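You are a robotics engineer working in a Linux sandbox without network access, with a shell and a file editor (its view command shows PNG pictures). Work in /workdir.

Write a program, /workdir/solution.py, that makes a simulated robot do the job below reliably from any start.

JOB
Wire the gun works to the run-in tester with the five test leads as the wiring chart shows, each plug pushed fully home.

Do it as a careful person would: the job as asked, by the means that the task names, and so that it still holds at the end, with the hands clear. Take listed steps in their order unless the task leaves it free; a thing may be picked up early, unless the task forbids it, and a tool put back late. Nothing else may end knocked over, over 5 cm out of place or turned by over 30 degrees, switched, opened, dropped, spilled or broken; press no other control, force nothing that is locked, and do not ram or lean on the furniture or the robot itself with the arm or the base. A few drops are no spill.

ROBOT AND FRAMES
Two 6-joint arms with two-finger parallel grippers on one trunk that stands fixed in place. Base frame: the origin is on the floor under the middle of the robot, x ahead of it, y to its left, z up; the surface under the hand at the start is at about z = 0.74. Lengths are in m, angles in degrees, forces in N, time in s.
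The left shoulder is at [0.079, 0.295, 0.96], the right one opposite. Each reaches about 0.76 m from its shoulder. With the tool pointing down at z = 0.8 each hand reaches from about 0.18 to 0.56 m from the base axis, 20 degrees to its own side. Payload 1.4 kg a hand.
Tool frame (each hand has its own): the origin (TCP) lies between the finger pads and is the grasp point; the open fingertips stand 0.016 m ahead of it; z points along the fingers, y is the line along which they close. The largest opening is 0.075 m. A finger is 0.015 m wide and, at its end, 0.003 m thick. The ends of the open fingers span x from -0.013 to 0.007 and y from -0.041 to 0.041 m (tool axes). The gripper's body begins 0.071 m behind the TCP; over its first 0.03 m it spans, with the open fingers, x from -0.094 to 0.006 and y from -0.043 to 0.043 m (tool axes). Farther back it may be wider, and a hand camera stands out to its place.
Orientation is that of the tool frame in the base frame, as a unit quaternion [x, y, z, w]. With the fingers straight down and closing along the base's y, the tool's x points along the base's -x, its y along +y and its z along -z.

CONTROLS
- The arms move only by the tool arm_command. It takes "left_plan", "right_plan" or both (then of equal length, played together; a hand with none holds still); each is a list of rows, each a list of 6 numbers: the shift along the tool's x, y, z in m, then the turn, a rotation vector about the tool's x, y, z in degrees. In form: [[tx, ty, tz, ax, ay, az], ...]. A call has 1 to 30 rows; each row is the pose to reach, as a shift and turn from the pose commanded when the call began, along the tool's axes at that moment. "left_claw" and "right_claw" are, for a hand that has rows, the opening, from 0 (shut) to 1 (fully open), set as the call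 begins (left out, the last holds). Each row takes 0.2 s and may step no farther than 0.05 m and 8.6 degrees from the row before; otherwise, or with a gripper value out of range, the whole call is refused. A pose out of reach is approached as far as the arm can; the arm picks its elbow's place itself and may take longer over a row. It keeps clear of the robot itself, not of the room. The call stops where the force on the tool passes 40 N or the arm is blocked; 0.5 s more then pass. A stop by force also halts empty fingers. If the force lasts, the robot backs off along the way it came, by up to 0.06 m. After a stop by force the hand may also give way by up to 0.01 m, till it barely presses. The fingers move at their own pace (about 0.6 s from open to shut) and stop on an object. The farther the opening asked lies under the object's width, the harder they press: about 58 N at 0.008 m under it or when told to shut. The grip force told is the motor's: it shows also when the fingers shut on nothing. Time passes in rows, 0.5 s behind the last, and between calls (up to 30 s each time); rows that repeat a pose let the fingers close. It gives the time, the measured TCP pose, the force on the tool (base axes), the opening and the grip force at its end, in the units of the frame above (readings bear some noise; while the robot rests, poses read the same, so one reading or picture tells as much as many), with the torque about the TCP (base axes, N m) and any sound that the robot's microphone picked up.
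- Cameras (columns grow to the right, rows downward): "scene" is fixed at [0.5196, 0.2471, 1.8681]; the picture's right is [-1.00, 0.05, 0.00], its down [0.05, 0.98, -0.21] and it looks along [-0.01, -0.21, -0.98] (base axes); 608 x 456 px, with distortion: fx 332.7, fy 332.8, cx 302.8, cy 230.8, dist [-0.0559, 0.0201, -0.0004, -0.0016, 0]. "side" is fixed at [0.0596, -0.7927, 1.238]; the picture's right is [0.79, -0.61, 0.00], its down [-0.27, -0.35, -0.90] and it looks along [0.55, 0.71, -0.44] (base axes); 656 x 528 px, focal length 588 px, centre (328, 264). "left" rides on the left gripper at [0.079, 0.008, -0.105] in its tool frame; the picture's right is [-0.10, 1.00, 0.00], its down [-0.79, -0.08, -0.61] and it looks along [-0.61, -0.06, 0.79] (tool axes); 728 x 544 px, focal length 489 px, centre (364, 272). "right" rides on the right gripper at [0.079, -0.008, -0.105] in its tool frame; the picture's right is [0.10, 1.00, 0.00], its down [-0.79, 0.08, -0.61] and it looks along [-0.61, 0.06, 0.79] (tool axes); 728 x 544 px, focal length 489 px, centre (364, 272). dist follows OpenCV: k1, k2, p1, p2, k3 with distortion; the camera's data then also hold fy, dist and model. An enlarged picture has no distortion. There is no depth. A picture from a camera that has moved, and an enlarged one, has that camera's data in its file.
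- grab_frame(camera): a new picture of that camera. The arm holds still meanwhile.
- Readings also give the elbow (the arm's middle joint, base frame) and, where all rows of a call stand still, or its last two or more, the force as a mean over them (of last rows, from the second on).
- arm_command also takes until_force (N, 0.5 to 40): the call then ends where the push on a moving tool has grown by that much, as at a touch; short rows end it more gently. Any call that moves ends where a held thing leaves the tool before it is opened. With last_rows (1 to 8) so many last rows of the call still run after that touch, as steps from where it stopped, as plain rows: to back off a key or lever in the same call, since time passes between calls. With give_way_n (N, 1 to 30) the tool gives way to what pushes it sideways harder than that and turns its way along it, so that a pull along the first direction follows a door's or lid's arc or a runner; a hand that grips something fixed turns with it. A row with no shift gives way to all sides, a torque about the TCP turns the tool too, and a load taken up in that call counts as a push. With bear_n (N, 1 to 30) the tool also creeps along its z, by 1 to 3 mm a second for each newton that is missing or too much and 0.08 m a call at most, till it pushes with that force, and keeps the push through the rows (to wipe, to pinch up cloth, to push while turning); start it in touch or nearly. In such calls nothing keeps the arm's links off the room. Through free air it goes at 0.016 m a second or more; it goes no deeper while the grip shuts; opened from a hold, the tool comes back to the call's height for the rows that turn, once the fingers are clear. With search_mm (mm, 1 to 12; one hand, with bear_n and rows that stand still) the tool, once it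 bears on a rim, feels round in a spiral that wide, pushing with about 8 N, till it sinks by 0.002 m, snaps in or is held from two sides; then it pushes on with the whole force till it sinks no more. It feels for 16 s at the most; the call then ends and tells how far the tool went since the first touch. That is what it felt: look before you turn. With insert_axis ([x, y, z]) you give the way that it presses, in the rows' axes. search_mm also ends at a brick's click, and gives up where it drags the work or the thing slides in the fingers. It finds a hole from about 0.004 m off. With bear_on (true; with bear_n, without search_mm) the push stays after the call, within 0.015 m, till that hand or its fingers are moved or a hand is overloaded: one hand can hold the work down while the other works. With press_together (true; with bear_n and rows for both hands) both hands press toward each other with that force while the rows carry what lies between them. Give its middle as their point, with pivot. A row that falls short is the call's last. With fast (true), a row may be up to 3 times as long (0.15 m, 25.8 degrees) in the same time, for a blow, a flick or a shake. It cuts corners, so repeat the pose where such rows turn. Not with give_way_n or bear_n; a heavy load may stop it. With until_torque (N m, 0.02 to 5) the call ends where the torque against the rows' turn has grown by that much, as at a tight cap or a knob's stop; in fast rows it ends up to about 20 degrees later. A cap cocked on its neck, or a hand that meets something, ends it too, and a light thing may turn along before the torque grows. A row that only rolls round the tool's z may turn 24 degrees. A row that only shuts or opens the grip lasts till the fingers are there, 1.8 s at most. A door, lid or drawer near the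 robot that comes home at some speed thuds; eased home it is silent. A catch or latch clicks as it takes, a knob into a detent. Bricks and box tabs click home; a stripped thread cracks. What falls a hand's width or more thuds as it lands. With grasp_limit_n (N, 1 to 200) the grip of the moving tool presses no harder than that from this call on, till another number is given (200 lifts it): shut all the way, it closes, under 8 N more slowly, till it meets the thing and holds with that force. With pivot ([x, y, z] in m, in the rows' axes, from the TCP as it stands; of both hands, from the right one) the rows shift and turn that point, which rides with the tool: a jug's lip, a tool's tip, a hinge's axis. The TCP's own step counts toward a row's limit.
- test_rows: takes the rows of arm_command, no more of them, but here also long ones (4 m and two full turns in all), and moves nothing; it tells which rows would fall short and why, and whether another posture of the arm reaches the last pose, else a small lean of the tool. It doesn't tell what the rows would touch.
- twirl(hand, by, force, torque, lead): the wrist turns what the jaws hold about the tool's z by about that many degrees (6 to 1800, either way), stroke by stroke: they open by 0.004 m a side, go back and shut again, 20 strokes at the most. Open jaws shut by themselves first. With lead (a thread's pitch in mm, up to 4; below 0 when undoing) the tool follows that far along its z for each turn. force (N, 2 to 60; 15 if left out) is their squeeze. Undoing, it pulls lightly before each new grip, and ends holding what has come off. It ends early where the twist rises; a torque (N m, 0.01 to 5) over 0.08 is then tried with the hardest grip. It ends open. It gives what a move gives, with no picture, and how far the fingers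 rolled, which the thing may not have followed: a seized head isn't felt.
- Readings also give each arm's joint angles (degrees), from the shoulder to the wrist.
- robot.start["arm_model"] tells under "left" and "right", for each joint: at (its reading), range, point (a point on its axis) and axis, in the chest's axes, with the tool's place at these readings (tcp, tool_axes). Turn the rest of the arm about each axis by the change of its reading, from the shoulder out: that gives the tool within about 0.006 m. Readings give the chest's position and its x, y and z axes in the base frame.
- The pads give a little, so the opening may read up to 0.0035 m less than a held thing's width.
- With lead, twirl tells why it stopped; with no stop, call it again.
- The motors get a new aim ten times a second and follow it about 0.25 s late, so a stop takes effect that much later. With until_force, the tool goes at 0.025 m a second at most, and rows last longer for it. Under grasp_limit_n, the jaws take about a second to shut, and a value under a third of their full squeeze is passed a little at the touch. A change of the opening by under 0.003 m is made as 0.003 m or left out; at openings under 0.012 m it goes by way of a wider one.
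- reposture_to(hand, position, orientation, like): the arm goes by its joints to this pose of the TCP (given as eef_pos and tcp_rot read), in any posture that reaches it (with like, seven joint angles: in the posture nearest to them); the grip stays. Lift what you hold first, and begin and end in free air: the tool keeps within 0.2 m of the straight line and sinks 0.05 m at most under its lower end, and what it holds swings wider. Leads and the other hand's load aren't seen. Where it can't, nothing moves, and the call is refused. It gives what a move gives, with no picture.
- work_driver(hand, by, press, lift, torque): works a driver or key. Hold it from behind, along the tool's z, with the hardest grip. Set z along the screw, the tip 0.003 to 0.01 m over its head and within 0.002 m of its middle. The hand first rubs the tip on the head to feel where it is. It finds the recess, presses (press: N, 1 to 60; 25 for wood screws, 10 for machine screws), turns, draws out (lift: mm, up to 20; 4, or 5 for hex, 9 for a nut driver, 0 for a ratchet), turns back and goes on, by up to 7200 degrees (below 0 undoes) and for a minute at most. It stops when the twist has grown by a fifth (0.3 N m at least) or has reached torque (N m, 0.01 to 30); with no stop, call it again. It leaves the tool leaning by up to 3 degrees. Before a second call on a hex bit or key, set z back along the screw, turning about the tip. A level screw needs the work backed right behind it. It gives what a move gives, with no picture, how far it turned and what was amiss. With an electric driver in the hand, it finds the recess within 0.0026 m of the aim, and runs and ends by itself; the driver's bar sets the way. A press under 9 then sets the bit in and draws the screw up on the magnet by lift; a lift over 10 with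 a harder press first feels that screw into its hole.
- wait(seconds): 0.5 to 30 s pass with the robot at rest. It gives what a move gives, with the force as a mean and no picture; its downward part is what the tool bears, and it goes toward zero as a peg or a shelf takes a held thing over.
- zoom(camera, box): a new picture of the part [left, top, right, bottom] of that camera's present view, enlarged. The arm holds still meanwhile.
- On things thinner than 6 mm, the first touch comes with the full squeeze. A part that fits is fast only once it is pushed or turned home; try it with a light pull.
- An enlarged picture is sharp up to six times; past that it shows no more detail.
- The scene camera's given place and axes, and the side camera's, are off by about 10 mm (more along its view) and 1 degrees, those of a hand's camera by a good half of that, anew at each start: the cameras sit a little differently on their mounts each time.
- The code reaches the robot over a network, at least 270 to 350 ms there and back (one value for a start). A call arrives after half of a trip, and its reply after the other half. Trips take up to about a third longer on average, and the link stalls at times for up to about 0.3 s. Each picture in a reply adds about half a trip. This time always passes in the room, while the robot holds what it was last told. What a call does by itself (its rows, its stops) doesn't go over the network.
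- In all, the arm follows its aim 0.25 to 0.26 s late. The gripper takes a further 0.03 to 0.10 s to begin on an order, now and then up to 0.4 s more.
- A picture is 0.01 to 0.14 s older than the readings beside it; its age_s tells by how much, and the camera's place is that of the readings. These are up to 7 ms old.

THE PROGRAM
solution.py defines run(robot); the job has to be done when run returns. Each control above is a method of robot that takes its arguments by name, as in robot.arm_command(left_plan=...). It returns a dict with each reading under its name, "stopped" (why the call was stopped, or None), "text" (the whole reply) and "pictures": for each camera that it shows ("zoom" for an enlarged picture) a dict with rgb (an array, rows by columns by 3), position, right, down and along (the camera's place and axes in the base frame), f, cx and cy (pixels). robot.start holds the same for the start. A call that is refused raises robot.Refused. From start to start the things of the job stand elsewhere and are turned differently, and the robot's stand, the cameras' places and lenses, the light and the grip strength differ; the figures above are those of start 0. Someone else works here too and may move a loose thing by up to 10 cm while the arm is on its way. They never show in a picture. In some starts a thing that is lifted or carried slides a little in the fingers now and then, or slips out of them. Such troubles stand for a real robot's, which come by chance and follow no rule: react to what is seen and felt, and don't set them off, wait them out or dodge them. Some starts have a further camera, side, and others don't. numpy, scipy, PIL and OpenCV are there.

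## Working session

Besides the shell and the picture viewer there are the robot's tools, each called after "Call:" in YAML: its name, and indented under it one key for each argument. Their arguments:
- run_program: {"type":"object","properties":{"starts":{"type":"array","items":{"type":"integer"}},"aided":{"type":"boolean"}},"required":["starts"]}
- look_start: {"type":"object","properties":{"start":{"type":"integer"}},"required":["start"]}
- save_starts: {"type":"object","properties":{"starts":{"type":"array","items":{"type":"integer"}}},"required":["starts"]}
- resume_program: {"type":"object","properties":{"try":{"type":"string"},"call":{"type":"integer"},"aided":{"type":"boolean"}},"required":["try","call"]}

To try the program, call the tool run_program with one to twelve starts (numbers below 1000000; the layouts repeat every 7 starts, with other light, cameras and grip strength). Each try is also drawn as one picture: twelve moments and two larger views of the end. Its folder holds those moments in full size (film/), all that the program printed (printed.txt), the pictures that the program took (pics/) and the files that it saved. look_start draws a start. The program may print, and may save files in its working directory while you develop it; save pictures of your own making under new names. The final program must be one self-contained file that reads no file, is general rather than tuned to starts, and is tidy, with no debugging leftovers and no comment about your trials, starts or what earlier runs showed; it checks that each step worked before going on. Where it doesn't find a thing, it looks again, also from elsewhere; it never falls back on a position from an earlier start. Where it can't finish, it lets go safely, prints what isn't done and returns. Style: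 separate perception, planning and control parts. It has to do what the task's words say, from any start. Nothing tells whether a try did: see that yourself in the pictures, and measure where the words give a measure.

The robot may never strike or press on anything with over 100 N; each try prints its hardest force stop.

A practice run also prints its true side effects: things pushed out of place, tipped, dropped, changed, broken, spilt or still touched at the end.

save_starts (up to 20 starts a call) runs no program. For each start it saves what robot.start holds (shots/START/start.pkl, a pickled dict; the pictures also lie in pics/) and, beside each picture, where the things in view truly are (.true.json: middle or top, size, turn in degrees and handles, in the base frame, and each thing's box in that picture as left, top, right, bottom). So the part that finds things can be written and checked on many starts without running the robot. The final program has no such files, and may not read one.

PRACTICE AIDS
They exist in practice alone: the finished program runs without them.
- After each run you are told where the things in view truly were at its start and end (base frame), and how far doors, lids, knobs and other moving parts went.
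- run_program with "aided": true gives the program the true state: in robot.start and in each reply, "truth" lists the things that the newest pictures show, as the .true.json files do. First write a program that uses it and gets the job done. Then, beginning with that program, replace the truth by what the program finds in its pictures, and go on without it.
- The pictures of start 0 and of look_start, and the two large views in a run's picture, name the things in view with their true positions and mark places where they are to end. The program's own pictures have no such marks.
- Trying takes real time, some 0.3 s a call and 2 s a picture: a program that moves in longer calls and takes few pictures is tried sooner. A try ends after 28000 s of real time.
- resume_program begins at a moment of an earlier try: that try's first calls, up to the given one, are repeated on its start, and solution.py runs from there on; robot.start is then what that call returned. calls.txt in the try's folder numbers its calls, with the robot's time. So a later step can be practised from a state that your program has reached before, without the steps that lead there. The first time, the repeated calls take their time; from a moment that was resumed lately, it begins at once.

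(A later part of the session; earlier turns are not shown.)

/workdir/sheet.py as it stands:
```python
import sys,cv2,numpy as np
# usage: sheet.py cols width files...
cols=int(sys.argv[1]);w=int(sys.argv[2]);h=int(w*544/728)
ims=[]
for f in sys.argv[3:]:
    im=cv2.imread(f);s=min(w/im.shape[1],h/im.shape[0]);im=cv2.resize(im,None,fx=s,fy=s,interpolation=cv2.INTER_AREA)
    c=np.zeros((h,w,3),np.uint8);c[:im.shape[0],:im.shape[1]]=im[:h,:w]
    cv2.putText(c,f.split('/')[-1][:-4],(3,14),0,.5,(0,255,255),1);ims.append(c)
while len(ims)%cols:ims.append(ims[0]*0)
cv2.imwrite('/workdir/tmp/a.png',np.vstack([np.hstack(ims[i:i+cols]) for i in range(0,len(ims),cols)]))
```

Call:
run_program:
  starts: [0,1,2,3,4,5,6]

```text
start 0: the program ran to its end; ended at 2653 s after 1533 calls; force stops 3, the hardest at 42 N; side effects: none; picture: runs/020_start0/film.png
truly, at the start (base frame, m): brown test lead middle [0.541, -0.326, 0.743]; brown plug middle [0.388, -0.349, 0.747], turned 36.0 degrees; brown plug middle [0.388, -0.301, 0.747], turned 40.0 degrees; blue test lead middle [0.532, 0.314, 0.749]; blue plug middle [0.389, 0.269, 0.747], turned 49.0 degrees; blue plug middle [0.378, 0.316, 0.747], turned 11.0 degrees; green test lead middle [0.62, 0.291, 0.743]; green plug middle [0.465, 0.284, 0.747], turned 59.0 degrees; green plug middle [0.471, 0.332, 0.747], turned 52.0 degrees; red test lead middle [0.546, -0.43, 0.743]; red plug middle [0.392, -0.436, 0.747], turned -27.0 degrees; red plug middle [0.397, -0.388, 0.747], turned -69.0 degrees; yellow test lead middle [0.63, 0.448, 0.743]; yellow plug middle [0.48, 0.416, 0.747], turned 3.0 degrees; yellow plug middle [0.477, 0.464, 0.747], turned -59.0 degrees; wiring chart middle [0.692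, 0.004, 0.907], turned -89.0 degrees
truly, at the end (base frame, m): brown test lead middle [0.34, 0.057, 0.755]; brown plug middle [0.467, 0.213, 0.776], turned 89.0 degrees; brown plug middle [0.467, -0.111, 0.776], turned 68.0 degrees; blue test lead middle [0.327, 0.05, 0.754]; blue plug middle [0.465, 0.169, 0.776], turned 73.0 degrees; blue plug middle [0.467, -0.067, 0.776], turned -5.0 degrees; green test lead middle [0.396, -0.016, 0.768]; green plug middle [0.467, -0.199, 0.776], turned -90.0 degrees; green plug middle [0.467, 0.125, 0.776], turned 83.0 degrees; red test lead middle [0.34, -0.084, 0.753]; red plug middle [0.467, 0.081, 0.776], turned 75.0 degrees; red plug middle [0.467, -0.243, 0.776], turned 80.0 degrees; yellow test lead middle [0.356, -0.025, 0.76]; yellow plug middle [0.463, -0.154, 0.776], turned -103.0 degrees; yellow plug middle [0.467, 0.037, 0.776], turned -67.0 degrees
Trying again, as the left hand was stopped on its way.
Trying again, as the green plug is not properly between the fingers.
Trying again, as the green plug has moved out of reach.
Trying again, as the left hand was stopped on its way.
Trying again, as the left hand was stopped on its way.
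Trying again, as the green plug is no longer where it was.
Trying again, as the green plug is no longer where it was.
Trying again, as the left arm is at the end of its reach.
Beginning anew, as the left arm is at the end of its reach.
Trying again, as the yellow lead is no longer where it was.
Trying again, as the left hand was stopped on its way.
Trying again, as the left hand was stopped on its way.
Trying again, as the left hand was stopped on its way.
Trying again, as the yellow lead is no longer where it was.
Trying again, as the yellow lead is no longer where it was.
Trying again, as the yellow lead is no longer where it was.
Left for later, as the yellow lead would not go into the gun works.
Trying again, as the left hand was stopped on its way.
Beginning anew, as the left hand was stopped on its way.
Trying again, as the left hand was stopped on its way.
Trying again, as the yellow lead is no longer where it was.
Left for later, as no plug of the yellow lead can be taken.

start 1: the program ran to its end; ended at 2709 s after 1567 calls; force stops 14, the hardest at 47 N; side effects: none; picture: runs/020_start1/film.png
truly, at the start (base frame, m): brown test lead middle [0.588, -0.315, 0.743]; brown plug middle [0.441, -0.362, 0.747], turned 45.0 degrees; brown plug middle [0.433, -0.315, 0.747], turned 49.0 degrees; blue test lead middle [0.534, 0.293, 0.743]; blue plug middle [0.43, 0.186, 0.747], turned -42.0 degrees; blue plug middle [0.429, 0.234, 0.747], turned -5.0 degrees; green test lead middle [0.581, 0.413, 0.743]; green plug middle [0.438, 0.356, 0.747], turned 50.0 degrees; green plug middle [0.427, 0.403, 0.747], turned 54.0 degrees; red test lead middle [0.526, -0.542, 0.743]; red plug middle [0.389, -0.473, 0.747], turned 33.0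 degrees; red plug middle [0.417, -0.434, 0.747], turned -72.0 degrees; yellow test lead middle [0.522, 0.527, 0.743]; yellow plug middle [0.381, 0.464, 0.747], turned 15.0 degrees; yellow plug middle [0.368, 0.51, 0.747], turned -47.0 degrees
truly, at the end (base frame, m): brown test lead middle [0.34, 0.052, 0.752]; brown plug middle [0.467, 0.213, 0.776], turned 89.0 degrees; brown plug middle [0.467, -0.111, 0.776], turned 42.0 degrees; blue test lead middle [0.365, 0.032, 0.753]; blue plug middle [0.467, -0.067, 0.776], turned -70.0 degrees; blue plug middle [0.467, 0.169, 0.776], turned -3.0 degrees; green test lead middle [0.364, -0.035, 0.758]; green plug middle [0.467, -0.199, 0.776], turned -90.0 degrees; green plug middle [0.463, 0.125, 0.777], turned 139.0 degrees; red test lead middle [0.379, -0.086, 0.759]; red plug middle [0.467, -0.243, 0.776], turned -55.0 degrees; red plug middle [0.464, 0.08, 0.776], turned -87.0 degrees; yellow test lead middle [0.363, -0.063, 0.761]; yellow plug middle [0.467, 0.037, 0.776], turned 135.0 degrees; yellow plug middle [0.467, -0.155, 0.776], turned -88.0 degrees
Trying again, as the green plug is no longer where it was.
Trying again, as the green plug is no longer where it was.
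Trying again, as the right arm is at the end of its reach.
Trying again, as the red lead is no longer where it was.
Trying again, as the right hand was stopped on its way.
Trying again, as the red lead is no longer where it was.
Trying again, as the right hand was stopped on its way.
Trying again, as the right hand was stopped on its way.
Trying again, as the right hand was stopped on its way.
Trying again, as the right hand was stopped on its way.
Trying again, as the red lead is no longer where it was.
Left for later, as the red lead would not go into the tester.
Trying again, as the right hand was stopped on its way.
Left for later, as no plug of the red lead can be taken.
Trying again, as the right hand was stopped on its way.
Left for later, as no plug of the red lead can be taken.
Trying again, as the right hand was stopped on its way.
Left for later, as no plug of the red lead can be taken.

start 2: the program ran to its end; ended at 2650 s after 1506 calls; force stops 4, the hardest at 40 N; side effects: none; picture: runs/020_start2/film.png
truly, at the start (base frame, m): brown test lead middle [0.493, -0.415, 0.744]; brown plug middle [0.361, -0.371, 0.747], turned -52.0 degrees; brown plug middle [0.384, -0.329, 0.747], turned -39.0 degrees; blue test lead middle [0.566, 0.3, 0.743]; blue plug middle [0.406, 0.311, 0.747], turned 83.0 degrees; blue plug middle [0.43, 0.356, 0.747], turned -10.0 degrees; green test lead middle [0.678, 0.343, 0.743]; green plug middle [0.529, 0.302, 0.747], turned 20.0 degrees; green plug middle [0.524, 0.36, 0.747], turned 68.0 degrees; red test lead middle [0.688, -0.357, 0.743]; red plug middle [0.572, -0.459, 0.747], turned 65.0 degrees; red plug middle [0.546, -0.419, 0.747], turned -137.0 degrees; yellow test lead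 middle [0.536, 0.412, 0.743]; yellow plug middle [0.381, 0.44, 0.747], turned -57.0 degrees; yellow plug middle [0.408, 0.48, 0.747], turned -9.0 degrees
truly, at the end (base frame, m): brown test lead middle [0.348, 0.032, 0.75]; brown plug middle [0.467, 0.213, 0.776], turned 89.0 degrees; brown plug middle [0.467, -0.111, 0.776], turned 79.0 degrees; blue test lead middle [0.394, 0.122, 0.757]; blue plug middle [0.467, 0.169, 0.776], turned -87.0 degrees; blue plug middle [0.467, -0.067, 0.776], turned 51.0 degrees; green test lead middle [0.484, 0.196, 0.79]; green plug middle [0.398, 0.223, 0.747], turned 134.0 degrees; green plug middle [0.467, 0.125, 0.776], turned 131.0 degrees; red test lead middle [0.39, -0.089, 0.76]; red plug middle [0.467, 0.081, 0.776], turned -72.0 degrees; red plug middle [0.466, -0.243, 0.776], turned -86.0 degrees; yellow test lead middle [0.325, -0.036, 0.762]; yellow plug middle [0.467, -0.155, 0.776], turned 88.0 degrees; yellow plug middle [0.467, 0.037, 0.776], turned 109.0 degrees
Left for later, as no plug of the green lead can be taken.
Left for later, as no plug of the green lead can be taken.
Left for later, as no plug of the green lead can be taken.
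Left for later, as no plug of the green lead can be taken.

start 3: the program ran to its end; ended at 1435 s after 810 calls; force stops 0; side effects: none; picture: runs/020_start3/film.png
truly, at the start (base frame, m): brown test lead middle [0.571, -0.321, 0.743]; brown plug middle [0.42, -0.353, 0.747], turned 39.0 degrees; brown plug middle [0.418, -0.305, 0.747], turned 43.0 degrees; blue test lead middle [0.571, 0.308, 0.743]; blue plug middle [0.418, 0.323, 0.747], turned 7.0 degrees; blue plug middle [0.43, 0.37, 0.747], turned 64.0 degrees; green test lead middle [0.68, 0.399, 0.744]; green plug middle [0.527, 0.371, 0.747], turned 114.0 degrees; green plug middle [0.528, 0.419, 0.747], turned 18.0 degrees; red test lead middle [0.656, -0.408, 0.743]; red plug middle [0.532, -0.5, 0.747], turned 7.0 degrees; red plug middle [0.51, -0.457, 0.747], turned -35.0 degrees; yellow test lead middle [0.616, 0.459, 0.743]; yellow plug middle [0.465, 0.484, 0.747], turned -25.0 degrees; yellow plug middle [0.478, 0.53, 0.747], turned -109.0 degrees
truly, at the end (base frame, m): brown test lead middle [0.34, 0.048, 0.752]; brown plug middle [0.467, 0.213, 0.776], turned 90.0 degrees; brown plug middle [0.467, -0.111, 0.776], turned 64.0 degrees; blue test lead middle [0.326, 0.048, 0.752]; blue plug middle [0.467, 0.169, 0.776], turned -61.0 degrees; blue plug middle [0.467, -0.067, 0.776], turned -37.0 degrees; green test lead middle [0.339, -0.036, 0.753]; green plug middle [0.467, 0.125, 0.776], turned 39.0 degrees; green plug middle [0.466, -0.199, 0.776], turned 56.0 degrees; red test lead middle [0.396, -0.073, 0.765]; red plug middle [0.467, 0.081, 0.776], turned -85.0 degrees; red plug middle [0.467, -0.243, 0.776], turned -64.0 degrees; yellow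 test lead middle [0.405, -0.014, 0.769]; yellow plug middle [0.467, -0.155, 0.776], turned 89.0 degrees; yellow plug middle [0.467, 0.037, 0.776], turned 94.0 degrees
Trying again, as the yellow lead is no longer where it was.

start 4: the program ran to its end; ended at 2203 s after 1284 calls; force stops 13, the hardest at 42 N; side effects: none; picture: runs/020_start4/film.png
truly, at the start (base frame, m): brown test lead middle [0.572, -0.324, 0.743]; brown plug middle [0.429, -0.337, 0.747], turned -23.0 degrees; brown plug middle [0.418, -0.29, 0.747], turned 113.0 degrees; blue test lead middle [0.535, 0.282, 0.744]; blue plug middle [0.379, 0.269, 0.747], turned -128.0 degrees; blue plug middle [0.401, 0.312, 0.747], turned -3.0 degrees; green test lead middle [0.557, 0.35, 0.743]; green plug middle [0.407, 0.385, 0.747], turned 26.0 degrees; green plug middle [0.425, 0.43, 0.747], turned 19.0 degrees; red test lead middle [0.587, -0.445, 0.743]; red plug middle [0.442, -0.499, 0.747], turned -9.0 degrees; red plug middle [0.433, -0.452, 0.747], turned -51.0 degrees; yellow test lead middle [0.622, 0.45, 0.743]; yellow plug middle [0.485, 0.521, 0.747], turned -36.0 degrees; yellow plug middle [0.513, 0.56, 0.747], turned -99.0 degrees
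truly, at the end (base frame, m): brown test lead middle [0.34, 0.055, 0.753]; brown plug middle [0.467, 0.213, 0.776], turned 89.0 degrees; brown plug middle [0.467, -0.111, 0.776], turned 69.0 degrees; blue test lead middle [0.424, 0.015, 0.752]; blue plug middle [0.467, -0.067, 0.776], turned 75.0 degrees; blue plug middle [0.467, 0.169, 0.776], turned 14.0 degrees; green test lead middle [0.393, 0.008, 0.769]; green plug middle [0.467, 0.125, 0.776], turned 82.0 degrees; green plug middle [0.467, -0.199, 0.776], turned 89.0 degrees; red test lead middle [0.405, -0.077, 0.765]; red plug middle [0.463, 0.081, 0.776], turned -88.0 degrees; red plug middle [0.467, -0.243, 0.776], turned -73.0 degrees; yellow test lead middle [0.359, -0.043, 0.764]; yellow plug middle [0.467, -0.155, 0.776], turned -90.0 degrees; yellow plug middle [0.465, 0.037, 0.777], turned 107.0 degrees
Trying again, as the gun works cannot be made out.
Trying again, as the right arm is at the end of its reach.
Trying again, as the left hand was stopped on its way.
Trying again, as the right hand was stopped on its way.
Trying again, as the right hand was stopped on its way.
Left for later, as no plug of the red lead can be taken.
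Trying again, as the left hand was stopped on its way.
Left for later, as no plug of the red lead can be taken.
Left for later, as no plug of the red lead can be taken.
Left for later, as no plug of the red lead can be taken.

start 5: the program ran to its end; ended at 1860 s after 1072 calls; force stops 1, the hardest at 40 N; side effects: none; picture: runs/020_start5/film.png
truly, at the start (base frame, m): brown test lead middle [0.557, -0.385, 0.743]; brown plug middle [0.406, -0.357, 0.747], turned 65.0 degrees; brown plug middle [0.421, -0.313, 0.747], turned 83.0 degrees; blue test lead middle [0.538, 0.199, 0.773]; blue plug middle [0.413, 0.241, 0.747], turned 74.0 degrees; blue plug middle [0.435, 0.284, 0.747], turned -42.0 degrees; green test lead middle [0.638, 0.323, 0.743]; green plug middle [0.484, 0.333, 0.747], turned 24.0 degrees; green plug middle [0.495, 0.38, 0.747], turned 28.0 degrees; red test lead middle [0.604, -0.435, 0.743]; red plug middle [0.459, -0.489, 0.747], turned 170.0 degrees; red plug middle [0.451, -0.443, 0.747], turned -6.0 degrees; yellow test lead middle [0.522, 0.546, 0.743]; yellow plug middle [0.377, 0.493, 0.747], turned 11.0 degrees; yellow plug middle [0.368, 0.54, 0.747], turned -51.0 degrees
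truly, at the end (base frame, m): brown test lead middle [0.339, 0.047, 0.752]; brown plug middle [0.467, 0.213, 0.776], turned 89.0 degrees; brown plug middle [0.467, -0.111, 0.776], turned 58.0 degrees; blue test lead middle [0.438, 0.155, 0.783]; blue plug middle [0.467, 0.169, 0.776], turned -78.0 degrees; blue plug middle [0.623, 0.206, 0.762], turned -105.0 degrees; green test lead middle [0.34, -0.037, 0.753]; green plug middle [0.467, 0.125, 0.776], turned -41.0 degrees; green plug middle [0.466, -0.199, 0.776], turned -90.0 degrees; red test lead middle [0.392, -0.057, 0.755]; red plug middle [0.467, -0.243, 0.776], turned 0.0 degrees; red plug middle [0.467, 0.081, 0.776], turned 78.0 degrees; yellow test lead middle [0.39, 0.015, 0.771]; yellow plug middle [0.465, 0.037, 0.776], turned 82.0 degrees; yellow plug middle [0.467, -0.155, 0.776], turned -89.0 degrees
Trying again, as the left hand was stopped on its way.
Left for later, as the blue lead would not go into the tester.
Trying again, as the left hand was stopped on its way.
Left for later, as no plug of the blue lead can be taken.
Left for later, as no plug of the blue lead can be taken.
Left for later, as no plug of the blue lead can be taken.

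start 6: the program ran to its end; ended at 2607 s after 1534 calls; force stops 4, the hardest at 50 N; side effects: none; picture: runs/020_start6/film.png
truly, at the start (base frame, m): brown test lead middle [0.644, -0.363, 0.743]; brown plug middle [0.49, -0.355, 0.747], turned 46.0 degrees; brown plug middle [0.5, -0.308, 0.747], turned 166.0 degrees; blue test lead middle [0.517, 0.29, 0.743]; blue plug middle [0.419, 0.177, 0.747], turned -52.0 degrees; blue plug middle [0.42, 0.225, 0.747], turned -1.0 degrees; green test lead middle [0.553, 0.428, 0.743]; green plug middle [0.435, 0.329, 0.747], turned 36.0 degrees; green plug middle [0.409, 0.37, 0.747], turned -156.0 degrees; red test lead middle [0.513, -0.281, 0.773]; red plug middle [0.381, -0.337, 0.747], turned 53.0 degrees; red plug middle [0.375, -0.29, 0.747], turned 70.0 degrees; yellow test lead middle [0.544, 0.536, 0.743]; yellow plug middle [0.398, 0.483, 0.747], turned -152.0 degrees; yellow plug middle [0.39, 0.531, 0.747], turned -32.0 degrees; wiring chart middle [0.678, 0.004, 0.907], turned -95.0 degrees
truly, at the end (base frame, m): brown test lead middle [0.323, -0.039, 0.76]; brown plug middle [0.299, -0.074, 0.753], turned 39.0 degrees; brown plug middle [0.467, -0.111, 0.776], turned 0.0 degrees; blue test lead middle [0.361, 0.021, 0.756]; blue plug middle [0.467, -0.067, 0.776], turned 84.0 degrees; blue plug middle [0.467, 0.169, 0.776], turned 68.0 degrees; green test lead middle [0.384, -0.016, 0.769]; green plug middle [0.467, -0.199, 0.776], turned -89.0 degrees; green plug middle [0.467, 0.125, 0.776], turned 80.0 degrees; red test lead middle [0.489, -0.384, 0.744]; red plug middle [0.428, -0.501, 0.749], turned 56.0 degrees; red plug middle [0.364, -0.277, 0.747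], turned -123.0 degrees; yellow test lead middle [0.332, -0.042, 0.762]; yellow plug middle [0.467, 0.037, 0.776], turned -82.0 degrees; yellow plug middle [0.466, -0.155, 0.776], turned -87.0 degrees; wiring chart middle [0.678, 0.004, 0.907], turned -95.0 degrees
Trying again, as the left hand was stopped on its way.
Trying again, as the red plug has moved out of reach.
Trying again, as the gun works cannot be made out.
Trying again, as the gun works cannot be made out.
Trying again, as the red plug has moved out of reach.
Trying again, as the gun works cannot be made out.
Trying again, as the gun works cannot be made out.
Trying again, as the gun works cannot be made out.
Left for later, as the red lead would not go into the gun works.
Trying again, as the gun works cannot be made out.
Trying again, as the gun works cannot be made out.
Trying again, as the gun works cannot be made out.
Trying again, as the gun works cannot be made out.
Trying again, as the gun works cannot be made out.
Trying again, as the gun works cannot be made out.
Trying again, as the brown plug has moved out of reach.
Trying again, as the gun works cannot be made out.
Left for later, as the brown lead would not go into the gun works.
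Trying again, as the gun works cannot be made out.
Beginning anew, as the left hand was stopped on its way.
Trying again, as the brown plug is no longer where it was.
Trying again, as the tester cannot be made out.
Trying again, as the brown plug has moved out of reach.
Trying again, as the brown plug has moved out of reach.
Left for later, as the brown lead would not go into the tester.
```

```bash
cd /workdir && cat > st.sh <<'E'
#!/bin/bash
# steps only
for r in "$@"; do echo "== $r"; awk '/^STATE/{c=$5} /^STEP/{sub(/STEP/,c);gsub(/ +/," ");gsub(/\[ /,"[");gsub(/ \]/,"]");sub(/ \[[-0-9, ]*\] t/," t");sub(/ t [0-9.]*$/,"");printf "\n%s",$0} /> entered/{n++;printf " e%s",($3=="["?$4:$3)} /> pressed/{printf " P%d%s",$3,($4=="heard:"?"!":"")} /> gap/{printf " g%s%s",($6=="["?$7:$6),($4<=0.3?"?":"")} /^PRINT/{sub(/PRINT (Trying again, as the)?/,"");printf " <%s>",$0} /^[a-zA-Z.]*(Error|Setback|Unfinished|Refused|Interrupt)/{printf "\n%s",$0} /^END/{printf "\n%s",$0}' runs/$r/log.txt | sed -E 's/ e\[/ e/g;s/ g\[/ g/g;s/(0\.[0-9]{2})[0-9]+/\1/g;s/plug_in/IN/;s/ left/ L/g;s/ right/ R/g;s/True /r/;s/False /f/;s/gun works/gun/g;s/hand was stopped on its way/stopped/g;s/is no longer where it was/gone/g;s/cannot be made out/unseen/g;s/Left for later, as/LATER/g;s/0\.([0-9]{2})/.\1/g'; echo; done
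E
./st.sh 020_start0 020_start1 020_start3 | cut -c1-200
```

```text
== 020_start0

77 drag blue L [.36 .26] -166 r12 -> [.39 .06]
93 IN blue L [.39 .07] -96 tester e6.7 P13 P17 P21 P25 g-0.3
131 drag blue L [.29 .32] -160 r3 -> [.39 0.1]
145 IN blue L [.38 .10] -98 gun < L stopped.>
167 IN blue L [.37 .10] -103 gun e11.2 P13! g0.4
217 drag brown R [.36 -.29] -180 r12 -> [.39 -.12]
232 IN brown R [.38 -.12] 104 gun e3. P13! g1.1
275 drag brown R [.22 -.38] -160 r3 -> [.33 -.08]
292 IN brown R [.32 -.08] 105 tester e9. P13! g1.2
338 drag green L [.43 .30] -178 r3 -> [.35 .06] < green plug is not properly between the fingers.>
359 drag green L [.43 .30] -180 r3 -> [.35 .06] < green plug has moved out of reach.>
384 pull green L [.47 .30] 174 r3 -> [.56 0.4]
406 drag green L [.55 .43] 92 r3 -> [.51 .56] < L stopped.>
428 drag green L [.54 .42] 98 r3 -> [.51 .56] < L stopped.>
451 IN green L [.51 .53] 105 tester e5.8 P13 P17! g1.2
507 IN green L [.20 -.18] -93 gun < green plug gone.>
542 IN green L [.20 -.17] -90 gun < green plug gone.>
586 pull green L [.43 .28] 132 r33 -> [.36 .24]
618 pull green L [.34 .24] 158 r3 -> [.26 -.06]
642 drag green L [.24 .09] 95 r3 -> [.37 .28]
656 IN green L [.37 .27] 49 gun e9.9 P13! g0.8
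704 drag red R [.37 -.38] 173 r3 -> [.35 -.14]
718 IN red R [.34 -.14] 119 gun e7. P13! g0.6
761 drag red R [.36 -.43] -170 r3 -> [.33 -.12]
776 IN red R [.33 -.12] 91 tester e10.4 P13! g-0.1
829 drag yellow L [.45 .46] -177 r3 -> [.31 0.2]
845 IN yellow L [.30 .19] -97 tester e8.7 P13! g0.5
883 IN yellow L [.40 .24] 25 gun e8.6 P13 P17 P21 < L arm is at the end of its reach.> <Beginning anew, as the L arm is at the end of its reach.>
949 pull yellow L [.34 -.08] 153 r12 -> [.26 .18] < yellow lead gone.>
983 pull yellow L [.30 -.05] 128 r3 -> [.26 .24] < L stopped.>
1025 pull yellow L [.33 -.06] 141 r3 -> [.26 0.2] < L stopped.>
1066 pull yellow L [.24 -.02] 177 r3 -> [.36 .24] < L stopped.>
1108 pull yellow L [.24 -.00] 76 r3 -> [.38 .18] < yellow lead gone.>
1142 pull yellow L [.27 -.04] -171 r3 -> [.32 0.1]
1183 pull yellow R [.26 .04] -137 r3 -> [0.4 -.06] < yellow lead gone.>
1225 pull yellow L [.28 .05] 45 r3 -> [.38 -.06]
1269 pull yellow L [.28 .02] 140 r3 -> [.38 .12] < yellow lead gone.> <LATER the yellow lead would not go into the gun.> g0.1 g0.1 g0.1 g0. g-0.1 g-1.5 g-0.1 g0.1 g0.
1332 pull yellow L [.34 -.07] 161 r3 -> [.36 .02] < L stopped.>
1374 pull yellow L [.32 -.08] 163 r3 -> [.34 .02] <Beginning anew, as the L stopped.>
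1419 pull yellow L [.34 -.03] 73 r3 -> [.38 .06] < L stopped.>
1462 pull yellow R [.27 .02] -142 r3 -> [.42 -.04] < yellow lead gone.> <LATER no plug of the yellow lead can be taken.> g0.2 g0.1 g-0. g0.1 g-0. g-1.6 g-0. g0.2 g0.
END [('yellow', 'gun')]
== 020_start1

77 drag blue L [.41 .18] -177 r22 -> [.41 0.]
102 drag blue L [.26 .16] -180 r3 -> [.35 .02]
116 IN blue L [.35 .02] -121 tester e6.6 P13! g0.4
167 drag blue L [.41 .00] -96 f12 -> [.39 -0.1]
190 IN blue L [.38 -.09] -106 gun e10.3 P13! g0.5
240 drag brown R [.42 -.31] -169 r22 -> [.41 -.14]
266 drag brown L [.40 -.13] 105 r33 -> [.29 -.04]
282 IN brown R [.28 -.03] 101 gun e7.1 P13! g0.3
322 drag brown R [.27 -.44] -136 r3 -> [.31 -.08]
337 IN brown R [.30 -.07] 106 tester e10.6 P13! g1.5
390 drag green L [.40 .40] -165 r3 -> [.27 .16]
406 IN green L [.26 .15] -101 tester e7.6 P13 P17 P21 P25 g-2.7 g-3.2 P13 P17 P21 P25 g-3.1 P13 P17 P21 P25 g-3.1
498 IN green L [.20 -.03] -90 gun < green plug gone.>
525 drag green R [.21 -0.3] 80 r3 -> [.41 -0.2] < green plug gone.>
558 pull green L [.33 .21] 173 r3 -> [.26 .26]
579 IN green L [.35 .23] -10 gun e10.8 P13! g0.6
630 drag red R [.40 -.42] 144 r3 -> [.55 -.34]
655 drag red R [.38 -.46] 142 r3 -> [.49 -.32]
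669 IN red R [.48 -.31] 80 gun e2.9 P13! g0.5
708 IN red R [.55 -.33] 16 tester e6.2 P13 P17 P21 P25 < R arm is at the end of its reach.>
763 pull red R [.40 .04] -175 r22 -> [.26 -.14] < red lead gone.>
797 pull red R [.38 .03] 60 f3 -> [.28 -.26] < R stopped.>
839 pull red L [.39 .02] 51 r3 -> [0.3 -.02] < red lead gone.>
882 pull red R [.37 -.01] 65 f3 -> [.26 -.22] < R stopped.>
924 pull red R [.38 .00] 72 f3 -> [.26 -.26] < R stopped.>
966 pull red R [.31 -.10] 171 r3 -> [.26 -0.2] < R stopped.>
1008 pull red R [.30 -.08] 140 r3 -> [.26 -.22] < R stopped.>
1049 pull red R [.30 -.06] 112 r3 -> [.26 -.22] < red lead gone.> <LATER the red lead would not go into the tester.>
1075 drag yellow L [.36 .46] -164 r3 -> [.53 .32]
1091 IN yellow L [.52 .31] -94 tester e9.2 P13! g0.3
1142 IN yellow L [.35 .52] 86 gun e9. P13! g0.6 g0.1 g-0.1 g-0.1 g-0.5 g-0.2 g-0.5 g-0.2 g-3.9 P13 P17 P21 P25 g-2.8 P13 P17 P21 P25 g-3. g0.2
1267 pull red R [.38 .00] 77 f12 -> [.26 -.28] < R stopped.> <LATER no plug of the red lead can be taken.> g0. g-0.1 g-0.2 g-0.1 g-0.2 g-0.3 g-0.2 g-3.2 P13 P17 P21 P25 g-3. P13 P17 P21 P25 g-2.9 g0.2
1367 pull red R [.38 .00] 80 f12 -> [.26 -.28] < R stopped.> <LATER no plug of the red lead can be taken.> g0. g-0.1 g0. g0. g-0.1 g-0.4 g-0.2 g-3.1 P13 P17 P21 P25 g-3.1 P13 P17 P21 P25 g-3.1 g0.3
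1466 pull red R [.38 .00] 80 f12 -> [.26 -.28] < R stopped.> <LATER no plug of the red lead can be taken.> g0. g-0.1 g-0. g-0. g-0.1 g-0.3 g-0.2 g-3.1 P13 P17 P21 P25 g-2.4 P13 P17 P21 P25 g-3. g0.3
END [('green', 'tester'), ('red', 'tester')]
== 020_start3

77 drag brown R [.39 -.30] -178 r22 -> [.39 -.06]
92 IN brown R [.39 -.06] 91 gun e5.2 P13! g-6.9 g-0.
133 drag brown R [.22 -.40] -158 r3 -> [.33 -.08]
149 IN brown R [.33 -.07] 102 tester e9.4 P13! g1.
198 drag blue L [.39 .32] 165 r12 -> [.39 .02]
213 IN blue L [.39 .02] -92 tester e1.7 e5.5 P13! g0.4
265 drag blue L [.40 .37] 172 r3 -> [.35 0.]
280 IN blue L [.35 .00] -74 gun e9.8 P13! g0.9
340 drag green L [.50 .36] -178 r3 -> [.37 .06]
366 drag green L [.37 .06] -100 r3 -> [.39 -.02]
380 IN green L [.39 -.00] -86 tester e6.7 P13! g0.5
422 drag green L [.47 .46] 146 r3 -> [.39 0.]
439 IN green R [.41 .01] -38 gun e5.5 P13! g-0.1
488 drag red R [.48 -.46] -153 r3 -> [.31 -0.2]
504 IN red R [.30 -.20] 106 gun e9.7 P13! g0.6
556 IN red R [.51 -.57] -84 tester e10.3 P13! g-1.7
606 drag yellow L [.44 .49] 153 r3 -> [.29 .18]
631 IN yellow L [.46 .55] 105 tester e4.9 P13! g0.3
681 pull yellow L [.23 .15] -163 r-8 -> [.32 .24] < yellow lead gone.>
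707 pull yellow L [.24 .15] -162 r3 -> [.34 .22]
730 drag yellow L [.28 .20] -166 r3 -> [.45 .42]
745 IN yellow L [.43 .41] 76 gun e9.2 P13! g0.8 g-0.2 g-0.1 g-0.1 g-1.6 g-0.1 g-0.5 g0. g0.2 g0. g0.1
END []
```

```bash
cd /workdir && ls -l --time-style=full-iso runs/020_start*/log.txt runs/020_start0/survey.state runs/020_start0/film.png | awk '{print $7,$9}'; ./st.sh 020_start2 020_start4 020_start5 020_start6 | cut -c1-170; du -sh runs; df -h /workdir | tail -1
```

```text
00:00:00.000000000 runs/020_start0/film.png
15:30:46.371298975 runs/020_start0/log.txt
14:28:54.542694531 runs/020_start0/survey.state
15:27:14.010822433 runs/020_start1/log.txt
15:20:16.630807178 runs/020_start2/log.txt
15:04:08.890845302 runs/020_start3/log.txt
15:22:09.750925608 runs/020_start4/log.txt
15:15:27.790796622 runs/020_start5/log.txt
15:37:48.682845630 runs/020_start6/log.txt
== 020_start2

77 drag brown R [.35 -.32] 150 r3 -> [.39 -0.1]
91 IN brown R [.39 -.12] 80 gun e9. P13! g0.8
128 drag brown R [.37 -.43] -155 r3 -> [.35 -.08]
143 IN brown R [.35 -.07] 103 tester e8.5 P13! g0.3
196 drag red R [.36 -.15] 120 r3 -> [.39 0.]
211 IN red R [.39 .00] 92 gun e9.7 P13! g-1.6
250 IN red R [.51 -.53] -65 tester e7.4 P13 P17! g0.4
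302 drag blue L [.38 .30] 166 r3 -> [.35 .08]
317 IN blue L [.34 .08] -105 tester e6.4 P13! g0.
355 drag blue L [.41 .35] 179 r3 -> [.27 .12]
380 drag blue L [.27 .13] -136 r3 -> [.27 0.]
404 drag blue L [.28 .04] -116 r3 -> [.35 -0.1]
430 drag blue L [.35 -.05] -94 f12 -> [.27 -.16]
447 IN blue L [.27 -.10] -117 gun e10.3 P13! g0.7
496 drag yellow L [.39 .48] 144 r3 -> [.51 .56]
519 IN yellow L [.50 .56] 101 tester e6.1 P13! g0.5
559 drag yellow L [.33 .42] 177 r3 -> [.27 .14]
574 IN yellow L [.26 .13] -83 gun e10. P13! g1.4
627 drag green L [.42 .34] 165 r3 -> [.53 0.5]
652 IN green L [.52 0.5] 103 tester e4.9 P13 P17 P21 P25 g-1.9
702 pull green L [.21 .53] 88 f3 -> [.28 .48]
735 pull green L [.21 .55] 89 f3 -> [.28 .48]
768 pull green L [.21 .58] 89 f3 -> [.28 .48]
801 pull green L [.21 .56] 90 f3 -> [.28 .48]
834 pull green L [.21 .59] 88 f3 -> [.28 .48]
867 pull green L [.21 .47] 90 f3 -> [.26 .44] <LATER no plug of the green lead can be taken.> g0. g-0.1 g0.1 g-2. g-0.3 g0. g-2.2 P13 P17! g0.4 g0. g0.2
940 pull green L [.21 .53] 87 f3 -> [.28 .48]
973 pull green L [.21 .56] 90 f3 -> [.28 .48]
1006 pull green L [.21 .58] 89 f3 -> [.28 .48]
1039 pull green L [.21 .59] 88 f3 -> [.28 .48]
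1072 pull green L [.21 .47] 90 f3 -> [.26 .44] <LATER no plug of the green lead can be taken.> g0.1 g-0.1 g0.1 g-2. P13 P17 P21 P25 g-0.8 g-0.4 g0.1 g0.5 g0.1 g0.2
1150 pull green L [.21 .53] 88 f3 -> [.28 .48]
1183 pull green L [.21 .56] 90 f3 -> [.28 .48]
1216 pull green L [.21 .59] 88 f3 -> [.28 .48]
1249 pull green L [.21 .47] 90 f3 -> [.26 .44]
1282 pull green L [.21 .46] 90 f3 -> [.26 .42] <LATER no plug of the green lead can be taken.> g0. g-0.1 g0.2 g-0.7 g-0.4 g0.2 g0.4 g0.2 g0.2
1343 pull green L [.21 .53] 87 f3 -> [.28 .48]
1376 pull green L [.21 .55] 90 f3 -> [.28 .48]
1409 pull green L [.21 .47] 90 f3 -> [.26 .44]
1443 pull green L [.21 .46] 90 f3 -> [.26 .42] <LATER no plug of the green lead can be taken.> g0.3 g-0.1 g0.1 g-0.8 g-0.4 g0.2 g0.5 g0.1 g0.3
END [('green', 'gun')]
== 020_start4

77 drag blue L [.36 .27] 152 r3 -> [.41 .04]
103 drag blue L [.40 .04] -113 r12 -> [.37 -0.1]
126 drag blue L [.25 .34] 105 r3 -> [.41 0.3]
140 IN blue L [.40 .29] 30 tester e5.2 P13! g0.6
177 drag blue L [.37 -.10] -126 r3 -> [.31 .12]
192 IN blue R [.29 .12] 93 gun e3.4 P13! g0.3
247 drag brown R [.39 -.29] -168 r22 -> [.35 -.02]
263 IN brown R [.35 -.01] 118 gun e6.8 P13! g0.5
302 drag brown R [.22 -.38] -132 r3 -> [.33 -.02]
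317 IN brown R [.33 -.01] 100 tester e8.8 P13! g0.7
366 drag green L [.39 .39] 158 r3 -> [.39 .54]
380 IN green L [.38 .53] 114 tester e2.9 P13! g0.9
426 IN green L [.37 .51] 102 gun e6.4 P13 P17 P21 P25 < gun unseen.>
481 drag red R [.41 -.45] -168 r3 -> [.39 -0.2]
509 drag red R [.36 -.19] 134 f3 -> [.33 -0.1]
524 IN red R [.33 -.09] 91 gun e6.6 P13! g0.1
562 IN red R [.40 -.56] -104 tester e8.2 P13 P17 P21 P25 < R arm is at the end of its reach.>
619 pull red L [.38 .04] 50 r3 -> [.26 .04] < L stopped.>
668 pull red R [.37 .07] 66 f3 -> [.26 -.44] < R stopped.>
710 pull red R [.37 .01] 91 f3 -> [.26 -.34] < R stopped.> <LATER no plug of the red lead can be taken.>
752 drag yellow L [.47 .52] 143 r3 -> [.51 0.3]
777 drag yellow L [.50 .56] 142 f3 -> [.43 .28] < L stopped.>
802 drag yellow L [.49 .56] 142 f3 -> [.43 .28]
828 drag yellow L [.41 .27] 163 r22 -> [.47 .46]
843 IN yellow L [.46 .45] 99 tester e7.4 P13 P17 P21 P25 g-2.9 g-3. P13 P17 P21 P25 g-2.9 P13 P17 P21 P25 g-2.7
927 pull yellow L [.36 .26] 170 r12 -> [.26 .32]
949 IN yellow L [.35 .26] -18 gun e9.8 P13! g1.5 g-0. g-0.1 g0.1 g0.? g0.? g0.? g-0.2 g-0.4 g-0.4 g0.3 g-3. P13 P17 P21 P25 g-2.6 P13 P17 P21 P25 g-2.5
1061 drag green L [.27 -.11] -88 f12 -> [.33 -.14]
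1084 IN green R [.32 -.13] -63 gun e6.4 P13 P17 P21 P25 g-3. g-4.1 P13 P17! g-0.7 <LATER no plug of the red lead can be taken.> g0. g-0.1 g0.2 g0.3 g-0.1 g-0.5 g-0.3 g0.3
END [('red', 'tester')]
== 020_start5

77 drag blue L [.38 .25] 155 r22 -> [.39 0.]
104 drag blue L [.39 .00] -120 r12 -> [.35 -.12]
126 drag blue L [.38 -.05] -125 r3 -> [.33 .14]
153 drag blue L [.31 .15] 169 r3 -> [.37 -.04]
177 drag blue L [.36 -.03] -138 r3 -> [.29 .16]
202 drag blue L [.27 .17] 161 r3 -> [.39 -.02]
228 drag blue L [.38 -.01] -138 r12 -> [.33 -.14] < L stopped.>
251 drag blue L [.33 -.11] -136 r3 -> [.35 .12]
277 drag blue L [.32 .12] 159 r3 -> [.37 -.08] <LATER the blue lead would not go into the tester.>
313 drag brown R [.40 -.29] 165 r3 -> [.39 -.12]
338 drag brown L [.38 -.15] 123 r33 -> [.31 0.]
355 IN brown R [.30 .00] 94 gun e7.9 P13! g-0.8
403 drag brown R [.35 -.37] 170 r3 -> [.29 -.04]
418 IN brown R [.29 -.05] 110 tester e7.5 P13! g0.8
471 IN red R [.44 -.54] -80 gun e4.3 P13! g0.6
521 drag red L [.24 -.02] 152 r3 -> [.37 0.1]
539 IN red R [.36 .11] 72 tester e9.2 P13! g0.1
588 drag green L [.44 .35] 169 r3 -> [.31 .06]
606 IN green L [.31 .07] -101 tester e3.7 P13! g0.7
648 drag green L [.37 .49] 147 f3 -> [.27 .18]
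675 drag green L [.24 .12] 174 r3 -> [.27 -.12]
690 IN green L [.27 -.12] -131 gun e5.1 P13 P17! g0.2
741 drag yellow L [.33 .50] -167 r3 -> [.53 .34]
758 IN yellow L [.51 .33] -93 tester e5.8 P13 P17 P21 P25 g-2.
801 IN yellow L [.32 .53] 83 gun e7.9 P13! g-0.9 g-0.1 g0.3 g-0.5 g0.1 g-0.4 g0.2 g0.3 g-1.9
877 drag blue L [.36 -.06] -148 f3 -> [.39 .38] < L stopped.>
903 drag blue L [.33 .13] -158 r3 -> [.39 .44]
918 IN blue L [.39 .34] 87 tester e6.2 P13! g0.8 <LATER no plug of the blue lead can be taken.> g-0.1 g0.2 g-0.5 g-0.1 g-0.4 g-0. g-0. g0.3 g-1.9 <LATER no plug of the bl
END [('blue', 'gun')]
== 020_start6

77 drag blue L [.40 .18] 179 r22 -> [.39 -.02]
102 drag blue L [.26 .16] 162 r3 -> [.33 -.04]
116 IN blue L [.33 -.04] -118 tester e7.7 P13! g-0.1
155 drag blue L [.40 -.02] -106 f3 -> [.35 -0.1] < L stopped.>
178 drag blue L [.34 -.09] -124 r3 -> [.27 -.08]
192 IN blue L [.26 -.07] -140 gun e9.6 P13! g0.4
243 drag red R [.35 -.34] -173 r3 -> [.49 -0.5]
258 IN red R [.48 -.49] -97 gun < red plug has moved out of reach.>
273 IN red R [.48 -.49] -97 gun < gun unseen.>
313 IN red R [.49 -.48] -47 gun < gun unseen.>
349 IN red R [.50 -.47] -35 gun < red plug has moved out of reach.>
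363 drag red R [.50 -.47] -36 f3 -> [.41 -.54]
378 IN red R [.40 -.53] -59 gun < gun unseen.>
414 IN red R [.41 -.52] -51 gun < gun unseen.>
450 IN red R [.41 -.51] -46 gun < gun unseen.> <LATER the red lead would not go into the gun.>
501 drag green L [.39 .36] -148 r3 -> [.35 .14]
517 IN green L [.34 .13] -98 tester e7. P13 P17 P21 P25 g-2.2 g-2.3 P13 P17 P21 P25 g-2.3 P13 P17 P21! g0.5
597 pull green L [.35 .21] 167 r12 -> [.26 .24]
620 IN green L [.35 .26] 18 gun e9.5 P13! g1.
680 drag brown R [.46 -.35] 168 r3 -> [.31 -.12]
696 IN brown R [.31 -.12] 116 gun < gun unseen.>
738 IN brown R [.32 -.11] 76 gun < gun unseen.>
788 IN brown R [.32 -.11] 72 gun < gun unseen.>
837 IN brown R [.44 -.29] 24 gun < gun unseen.>
887 IN brown R [.45 -.28] 14 gun < gun unseen.>
931 IN brown R [.35 -.08] 16 gun < gun unseen.>
967 IN brown R [.46 -.28] 17 gun < brown plug has moved out of reach.>
981 IN brown R [.35 -.07] 34 gun < gun unseen.> <LATER the brown lead would not go into the gun.>
1032 drag yellow L [.38 .48] -171 r3 -> [.35 .14]
1047 IN yellow L [.34 .13] -111 tester e9.6 P13! g0.1
1086 IN yellow L [.36 .51] 80 gun e9.1 P13! g0.4 g0.1 g0. g-0. g-0.2 g0.1 g0.1
1156 IN brown R [.46 -.28] 11 gun < gun unseen.>
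1198 drag brown R [.43 -.28] 17 f22 -> [.33 -.18]
1214 IN brown R [.33 -.17] 52 gun e5.2 P13! g1.1
1263 drag brown L [.35 -.06] 49 r3 -> [.27 .02] <Beginning anew, as the L stopped.>
1294 drag brown L [.36 .06] 131 r22 -> [.29 .16]
1309 IN brown R [.31 .15] 112 tester < brown plug gone.>
1337 IN brown R [.31 .15] 112 tester < tester unseen.>
1390 IN brown R [.31 .16] 117 tester < brown plug has moved out of reach.>
1406 IN brown R [.31 .16] 117 tester < brown plug has moved out of reach.>
1422 drag brown L [.31 .16] 118 r3 -> [.27 -.16]
1446 drag brown L [.27 -.14] -147 r3 -> [.27 .16]
1472 drag brown L [.30 .09] 153 r3 -> [.41 .28]
1497 drag brown L [.37 .21] 117 r12 -> [.27 -0.1] <LATER the brown lead would not go into the tester.>
1534 IN red R [.42 -.51] -36 gun
KeyboardInterrupt
12G	runs
/dev/vda        252G   13G   69G  16% /
```

```bash
cd /workdir && cat > seg.sh <<'E'
#!/bin/bash
# seg.sh run call [pattern]: the log of one step
awk -v s="STATE s$2 " 'index($0,s){f=1;next} /^STATE/{f=0} f' runs/$1/log.txt | sed -E 's/ +/ /g;s/\[ /[/g;s/ \]/]/g;s/ g=[0-9.]+//;s/ t=[0-9.]+//;s/, .insert_axis[^}]*//;s/\(right hand\)|\(left hand\)//;s/; the commanded pose is now the measured one//;s/0\.([0-9]{3})[0-9]/.\1/g' | grep -E "${3:-.}" | cut -c1-${W:-180}
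E
chmod +x seg.sh; ./seg.sh 020_start1 406 | sed -n '10,62p'
```

```text
 > zoom 0.93 [-0.5 0.2 0.3 -0.2 0.9 -0.]
 c414 l n=2 [.266 .181 .755] [-100.8 33.1 -0.9] e=[-1.8 -3.2 3.1 -0.2 0.6 -0.1] F=[-1.4 -1.1 1.9] gap=.013 
 > grasp [0.4 3.4 0.1 0.3 -1.2 -0.1]
 c415 picture 140
 > zoom 0.4 [-0.5 -0.3 0. 0.1 0.1 -0.5]
 c417 l n=23 [.389 .127 .799] [1.1 32.4 -0.2] e=[1.3 -3.2 4.7 -0.2 -0.4 -0.3] F=[0.7 0.6 0.4] gap=.013 
 c418 l n=3 [.411 .126 .792] [1.1 32.3 -0.] e=[-0.6 -3.6 3.1 -0.1 -0.4 -0.1] F=[-0.8 0.2 0.] gap=.013 
 c419 l n=3 [.419 .131 .788] [1.4 31.8 -0.2] e=[0.5 -2.5 2.5 -0.2 -0.3 0.1] F=[-3.5 2.2 0.4] gap=.013 
 > tip [-14.2 1. 5. -0.2 0.1 0.2]
 c420 picture 141
 > panel 171 [0.4 -0.1 -0.2 0. 0.3 -0.1]
 c421 picture 142
 > zoom 0.37 [-0.3 -0.4 0.7 0.1 -0.2 0.1]
 c422 l n=3 [.424 .130 .785] [1.1 31.7 0.] e=[-1.1 -3.4 2.3 -0.2 -0.2 0.] F=[-2. 1. 0.5] gap=0.013 
 > tip [-10.5 -0.5 3.2 0. 0. -0.]
 c423 l n=3 [.431 0.132 .784] [1.1 31.8 0.] e=[-1. -2.3 2.8 -0.1 -0.3 0.] F=[-0.8 -0.2 3.6] gap=0.013 
 > tip [-3. 1.3 1.7 0. -0. -0.]
 c424 l n=4 [.414 .131 .787] [1. 31.3 0.] e=[0.2 -2.2 -0.7 -0.1 0.1 -0.4] F=[1. -0.4 -0.5] gap=0.013 
 > tip [-20.2 1. 4.6 0. 0.4 -0.2]
 c425 l n=3 [.418 .131 .789] [1.4 31.8 -0.] e=[-0.2 -0.9 0.9 -0.1 0.1 -0.] F=[-4.9 1.5 0.9] gap=0.013 
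 > tip [-15.8 1.2 7.3 -0. -0.1 0.3]
 c426 l n=3 [.422 .130 .787] [1.4 31.9 -0.] e=[-3.5 -1.6 2.1 -0.1 -0.1 0.3] F=[-1.5 -0.4 0.3] gap=0.013 
 > tip [-12.1 -0.4 5. -0. -0.2 0.3]
 c427 l n=3 [.434 .129 0.785] [1. 32.2 -0.] e=[-0.2 -2.5 3.6 -0.1 -0.5 0.2] F=[-1.7 0.7 0.3] gap=0.013 
 > tip [0.1 -1.3 2.9 -0. -0.4 -0.2]
 c428 l n=4 [.415 .131 .787] [1. 31.1 0.] e=[2. -2. 0.5 -0.1 0.2 -0.2] F=[1.9 0.3 -0.5] gap=0.013 
 > tip [-19.4 1. 5. 0. 0.6 -0.2]
 c429 l n=3 [.417 .131 .788] [1.3 31.8 -0.2] e=[-0.1 -1.8 0.9 -0.3 0.1 -0.1] F=[0.8 -0.6 0.1] gap=0.013 
 > tip [-17. 0.6 6.2 -0.2 -0.1 0.1]
 c430 l n=3 [.424 .129 .788] [1.2 31.9 -0.1] e=[-0.5 -2.4 3.3 -0.4 -0.1 0.] F=[-1. 0.5 0.2] gap=0.013 
 > tip [-9.7 -1.2 6. -0.1 -0.2 0.]
 c431 l n=3 [.429 .130 .782] [1.2 31.7 0.4] e=[-2.5 -2. 2.2 0. -0. 0.2] F=[-1.5 0.4 0.1] gap=0.013 
 > tip [-5.3 0. 0.2 0.4 0.1 0.1]
 c432 l n=4 [.416 .132 .787] [1.1 31.6 0.] e=[0.6 -1.2 -0.5 -0. 0.2 -0.1] F=[1.4 -1.4 -1.4] gap=0.013 
 > tip [-18.4 1.7 5.2 -0. 0.2 -0.1]
 c433 l n=3 [.418 .130 .789] [1. 31.8 -0.1] e=[-0.8 -1.8 0.6 -0.1 0.1 -0.2] F=[-1.2 0.4 -0.5] gap=0.013 
 > tip [-16.3 -0.3 6.9 -0.1 -0.1 -0.1]
 c434 l n=3 [.424 .128 .787] [1.1 32. -0.2] e=[-1.5 -2.6 2.1 -0.3 -0.2 -0.1] F=[-0.9 1.4 0.5] gap=0.013 
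 > tip [-10.3 -2. 5.2 -0.2 -0.3 -0.1]
 c435 l n=3 [.432 .131 .784] [1.2 31.9 0.] e=[-0.9 -1.9 2.9 -0.2 -0.4 -0.] F=[-1.1 1.3 0.5] gap=0.013 
 > tip [-2.4 0.9 2. 0. -0.1 0.1]
 c436 l n=3 [.436 .130 .783] [1.3 31.6 0.1] e=[-1.6 -1.9 3.6 -0.1 -0.3 0.1] F=[-0.7 0. 0.2] gap=0.013 
 > tip [2.2 0.2 0.7 0.1 0.1 0.1]
 c437 l n=5 [.441 .130 .782] [1.4 32. -0.1] e=[-42.6 5.4 -29.3 2.6 9.7 -2.2] F=[-6.3 1. -2.4] gap=0.013 
 c438 picture 143
 > panel 171 [-0.1 1. -0.1 0. 0.2 -0.]
 > entered [7.6 -0.6 0.2 -0.1 -0.3 0.2]
 c439 l n=11 [.446 .131 .783] [1.2 29. 0.7] e=[-72.7 9.1 -62.8 5.8 21.4 -4.9] F=[-20.4 3.4 2.2] gap=0.013 {'bear_n': 13.0}
 > pressed 13.0 [11.3 1.1 -1.1 0.7 2.8 0.1]
 c440 l n=9 [.446 0.132 .783] [1.1 27.9 1.1] e=[-93.5 9.9 -88.9 7.9 28.5 -6.8] F=[-26.7 2.6 5.6] gap=0.013 {'bear_n': 17.0}
 > pressed 17.0 [11.3 1.6 -1.9 1. 3.9 -0.]
 c441 l n=9 [.447 0.131 0.784] [1.1 26.8 1.3] e=[-119.5 8. -119.8 10. 37.1 -9.4] F=[-1.2 0.6 -1.2] gap=0.013 {'bear_n': 21.0} || stopped in row 9 : the arm was blocked
 > pressed 21.0 [11.5 0.7 -1.9 1.2 5. -0.]
```

```bash
cd /workdir && ./seg.sh 020_start1 406 | sed -n '63,82p' | cut -c1-140; R=runs/020_start1; python sheet.py 3 500 $R/p141.jpg $R/p143.jpg $R/p145.jpg $R/p147.jpg $R/p150.jpg $R/p153.jpg
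```

```text
 c442 l n=34 [.449 .130 0.785] [0.5 16.2 3.1] e=[-152.7 6.3 -153.1 11.2 51. -11.9] F=[-5.1 0.8 2.7] gap=0.013 {'bear_n': 25.0} || stopped in
 > pressed 25.0 [10.5 0.7 -7.9 2.8 15.6 -0.3]
 c443 l n=2 [.449 .131 .785] [0.6 16.1 3.1] e=[-0.1 1.1 0.4 -0. 0.1 0.1] F=[-1.1 -0.4 1.1] gap=.027 
 c444 l n=4 [0.429 .132 .833] [1. 17.3 2.7] e=[4.2 0.1 -1.9 -0.4 -1.2 0.2] F=[2.6 -1.6 0.6] gap=.028 
 c445 picture 144
 > panel 286 [0.4 0. 0.3 0.1 -0. 0.1]
 c446 picture 145
 > gap 0 0.91 0.89 [-2.7 -0. -0.2 2.7 0.4 -0.1]
 c447 l n=8 [.428 .147 .859] [-23. 14.7 0.6] e=[-1.8 2.3 0.7 0.6 0.1 0.] F=[-0.7 -1. -1.3] gap=.074 
 c448 picture 146
 > panel 262 [0.8 -0. 0. 0. -0. 0.1]
 c449 picture 147
 > gap 0 0.93 0.9 [-3.2 -0.1 -0.1 1. 1. 0.4]
 c450 l n=10 [0.426 .132 .821] [0.7 33.2 -0.] e=[1.3 1.7 4. -0.1 -0.2 -0.2] F=[0.1 0.6 0.6] gap=.028 
 c451 picture 148
 > panel 267 [0.5 0.1 -0.2 0. 0. 0.1]
 c452 l n=4 [.434 0.129 .794] [0.8 32.9 0.3] e=[-1.5 1.5 3.7 0.2 -0. -0.1] F=[-1.5 1.2 0.9] gap=.028 
 c453 l n=4 [.443 .131 .782] [0.9 32.8 0.3] e=[-2.1 3.5 3.5 0.6 0.2 0.1] F=[-1.3 -0.1 1.2] gap=.028 
 c454 l n=2 [.444 .130 .782] [0.9 32.9 0.1] e=[-1.5 2.6 3.9 0.3 0.1 0.2] F=[-3.1 0.8 2.] gap=.013 
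 > grasp [0.4 -0.3 -0.1 44.9 -0.2 -0.1]
```

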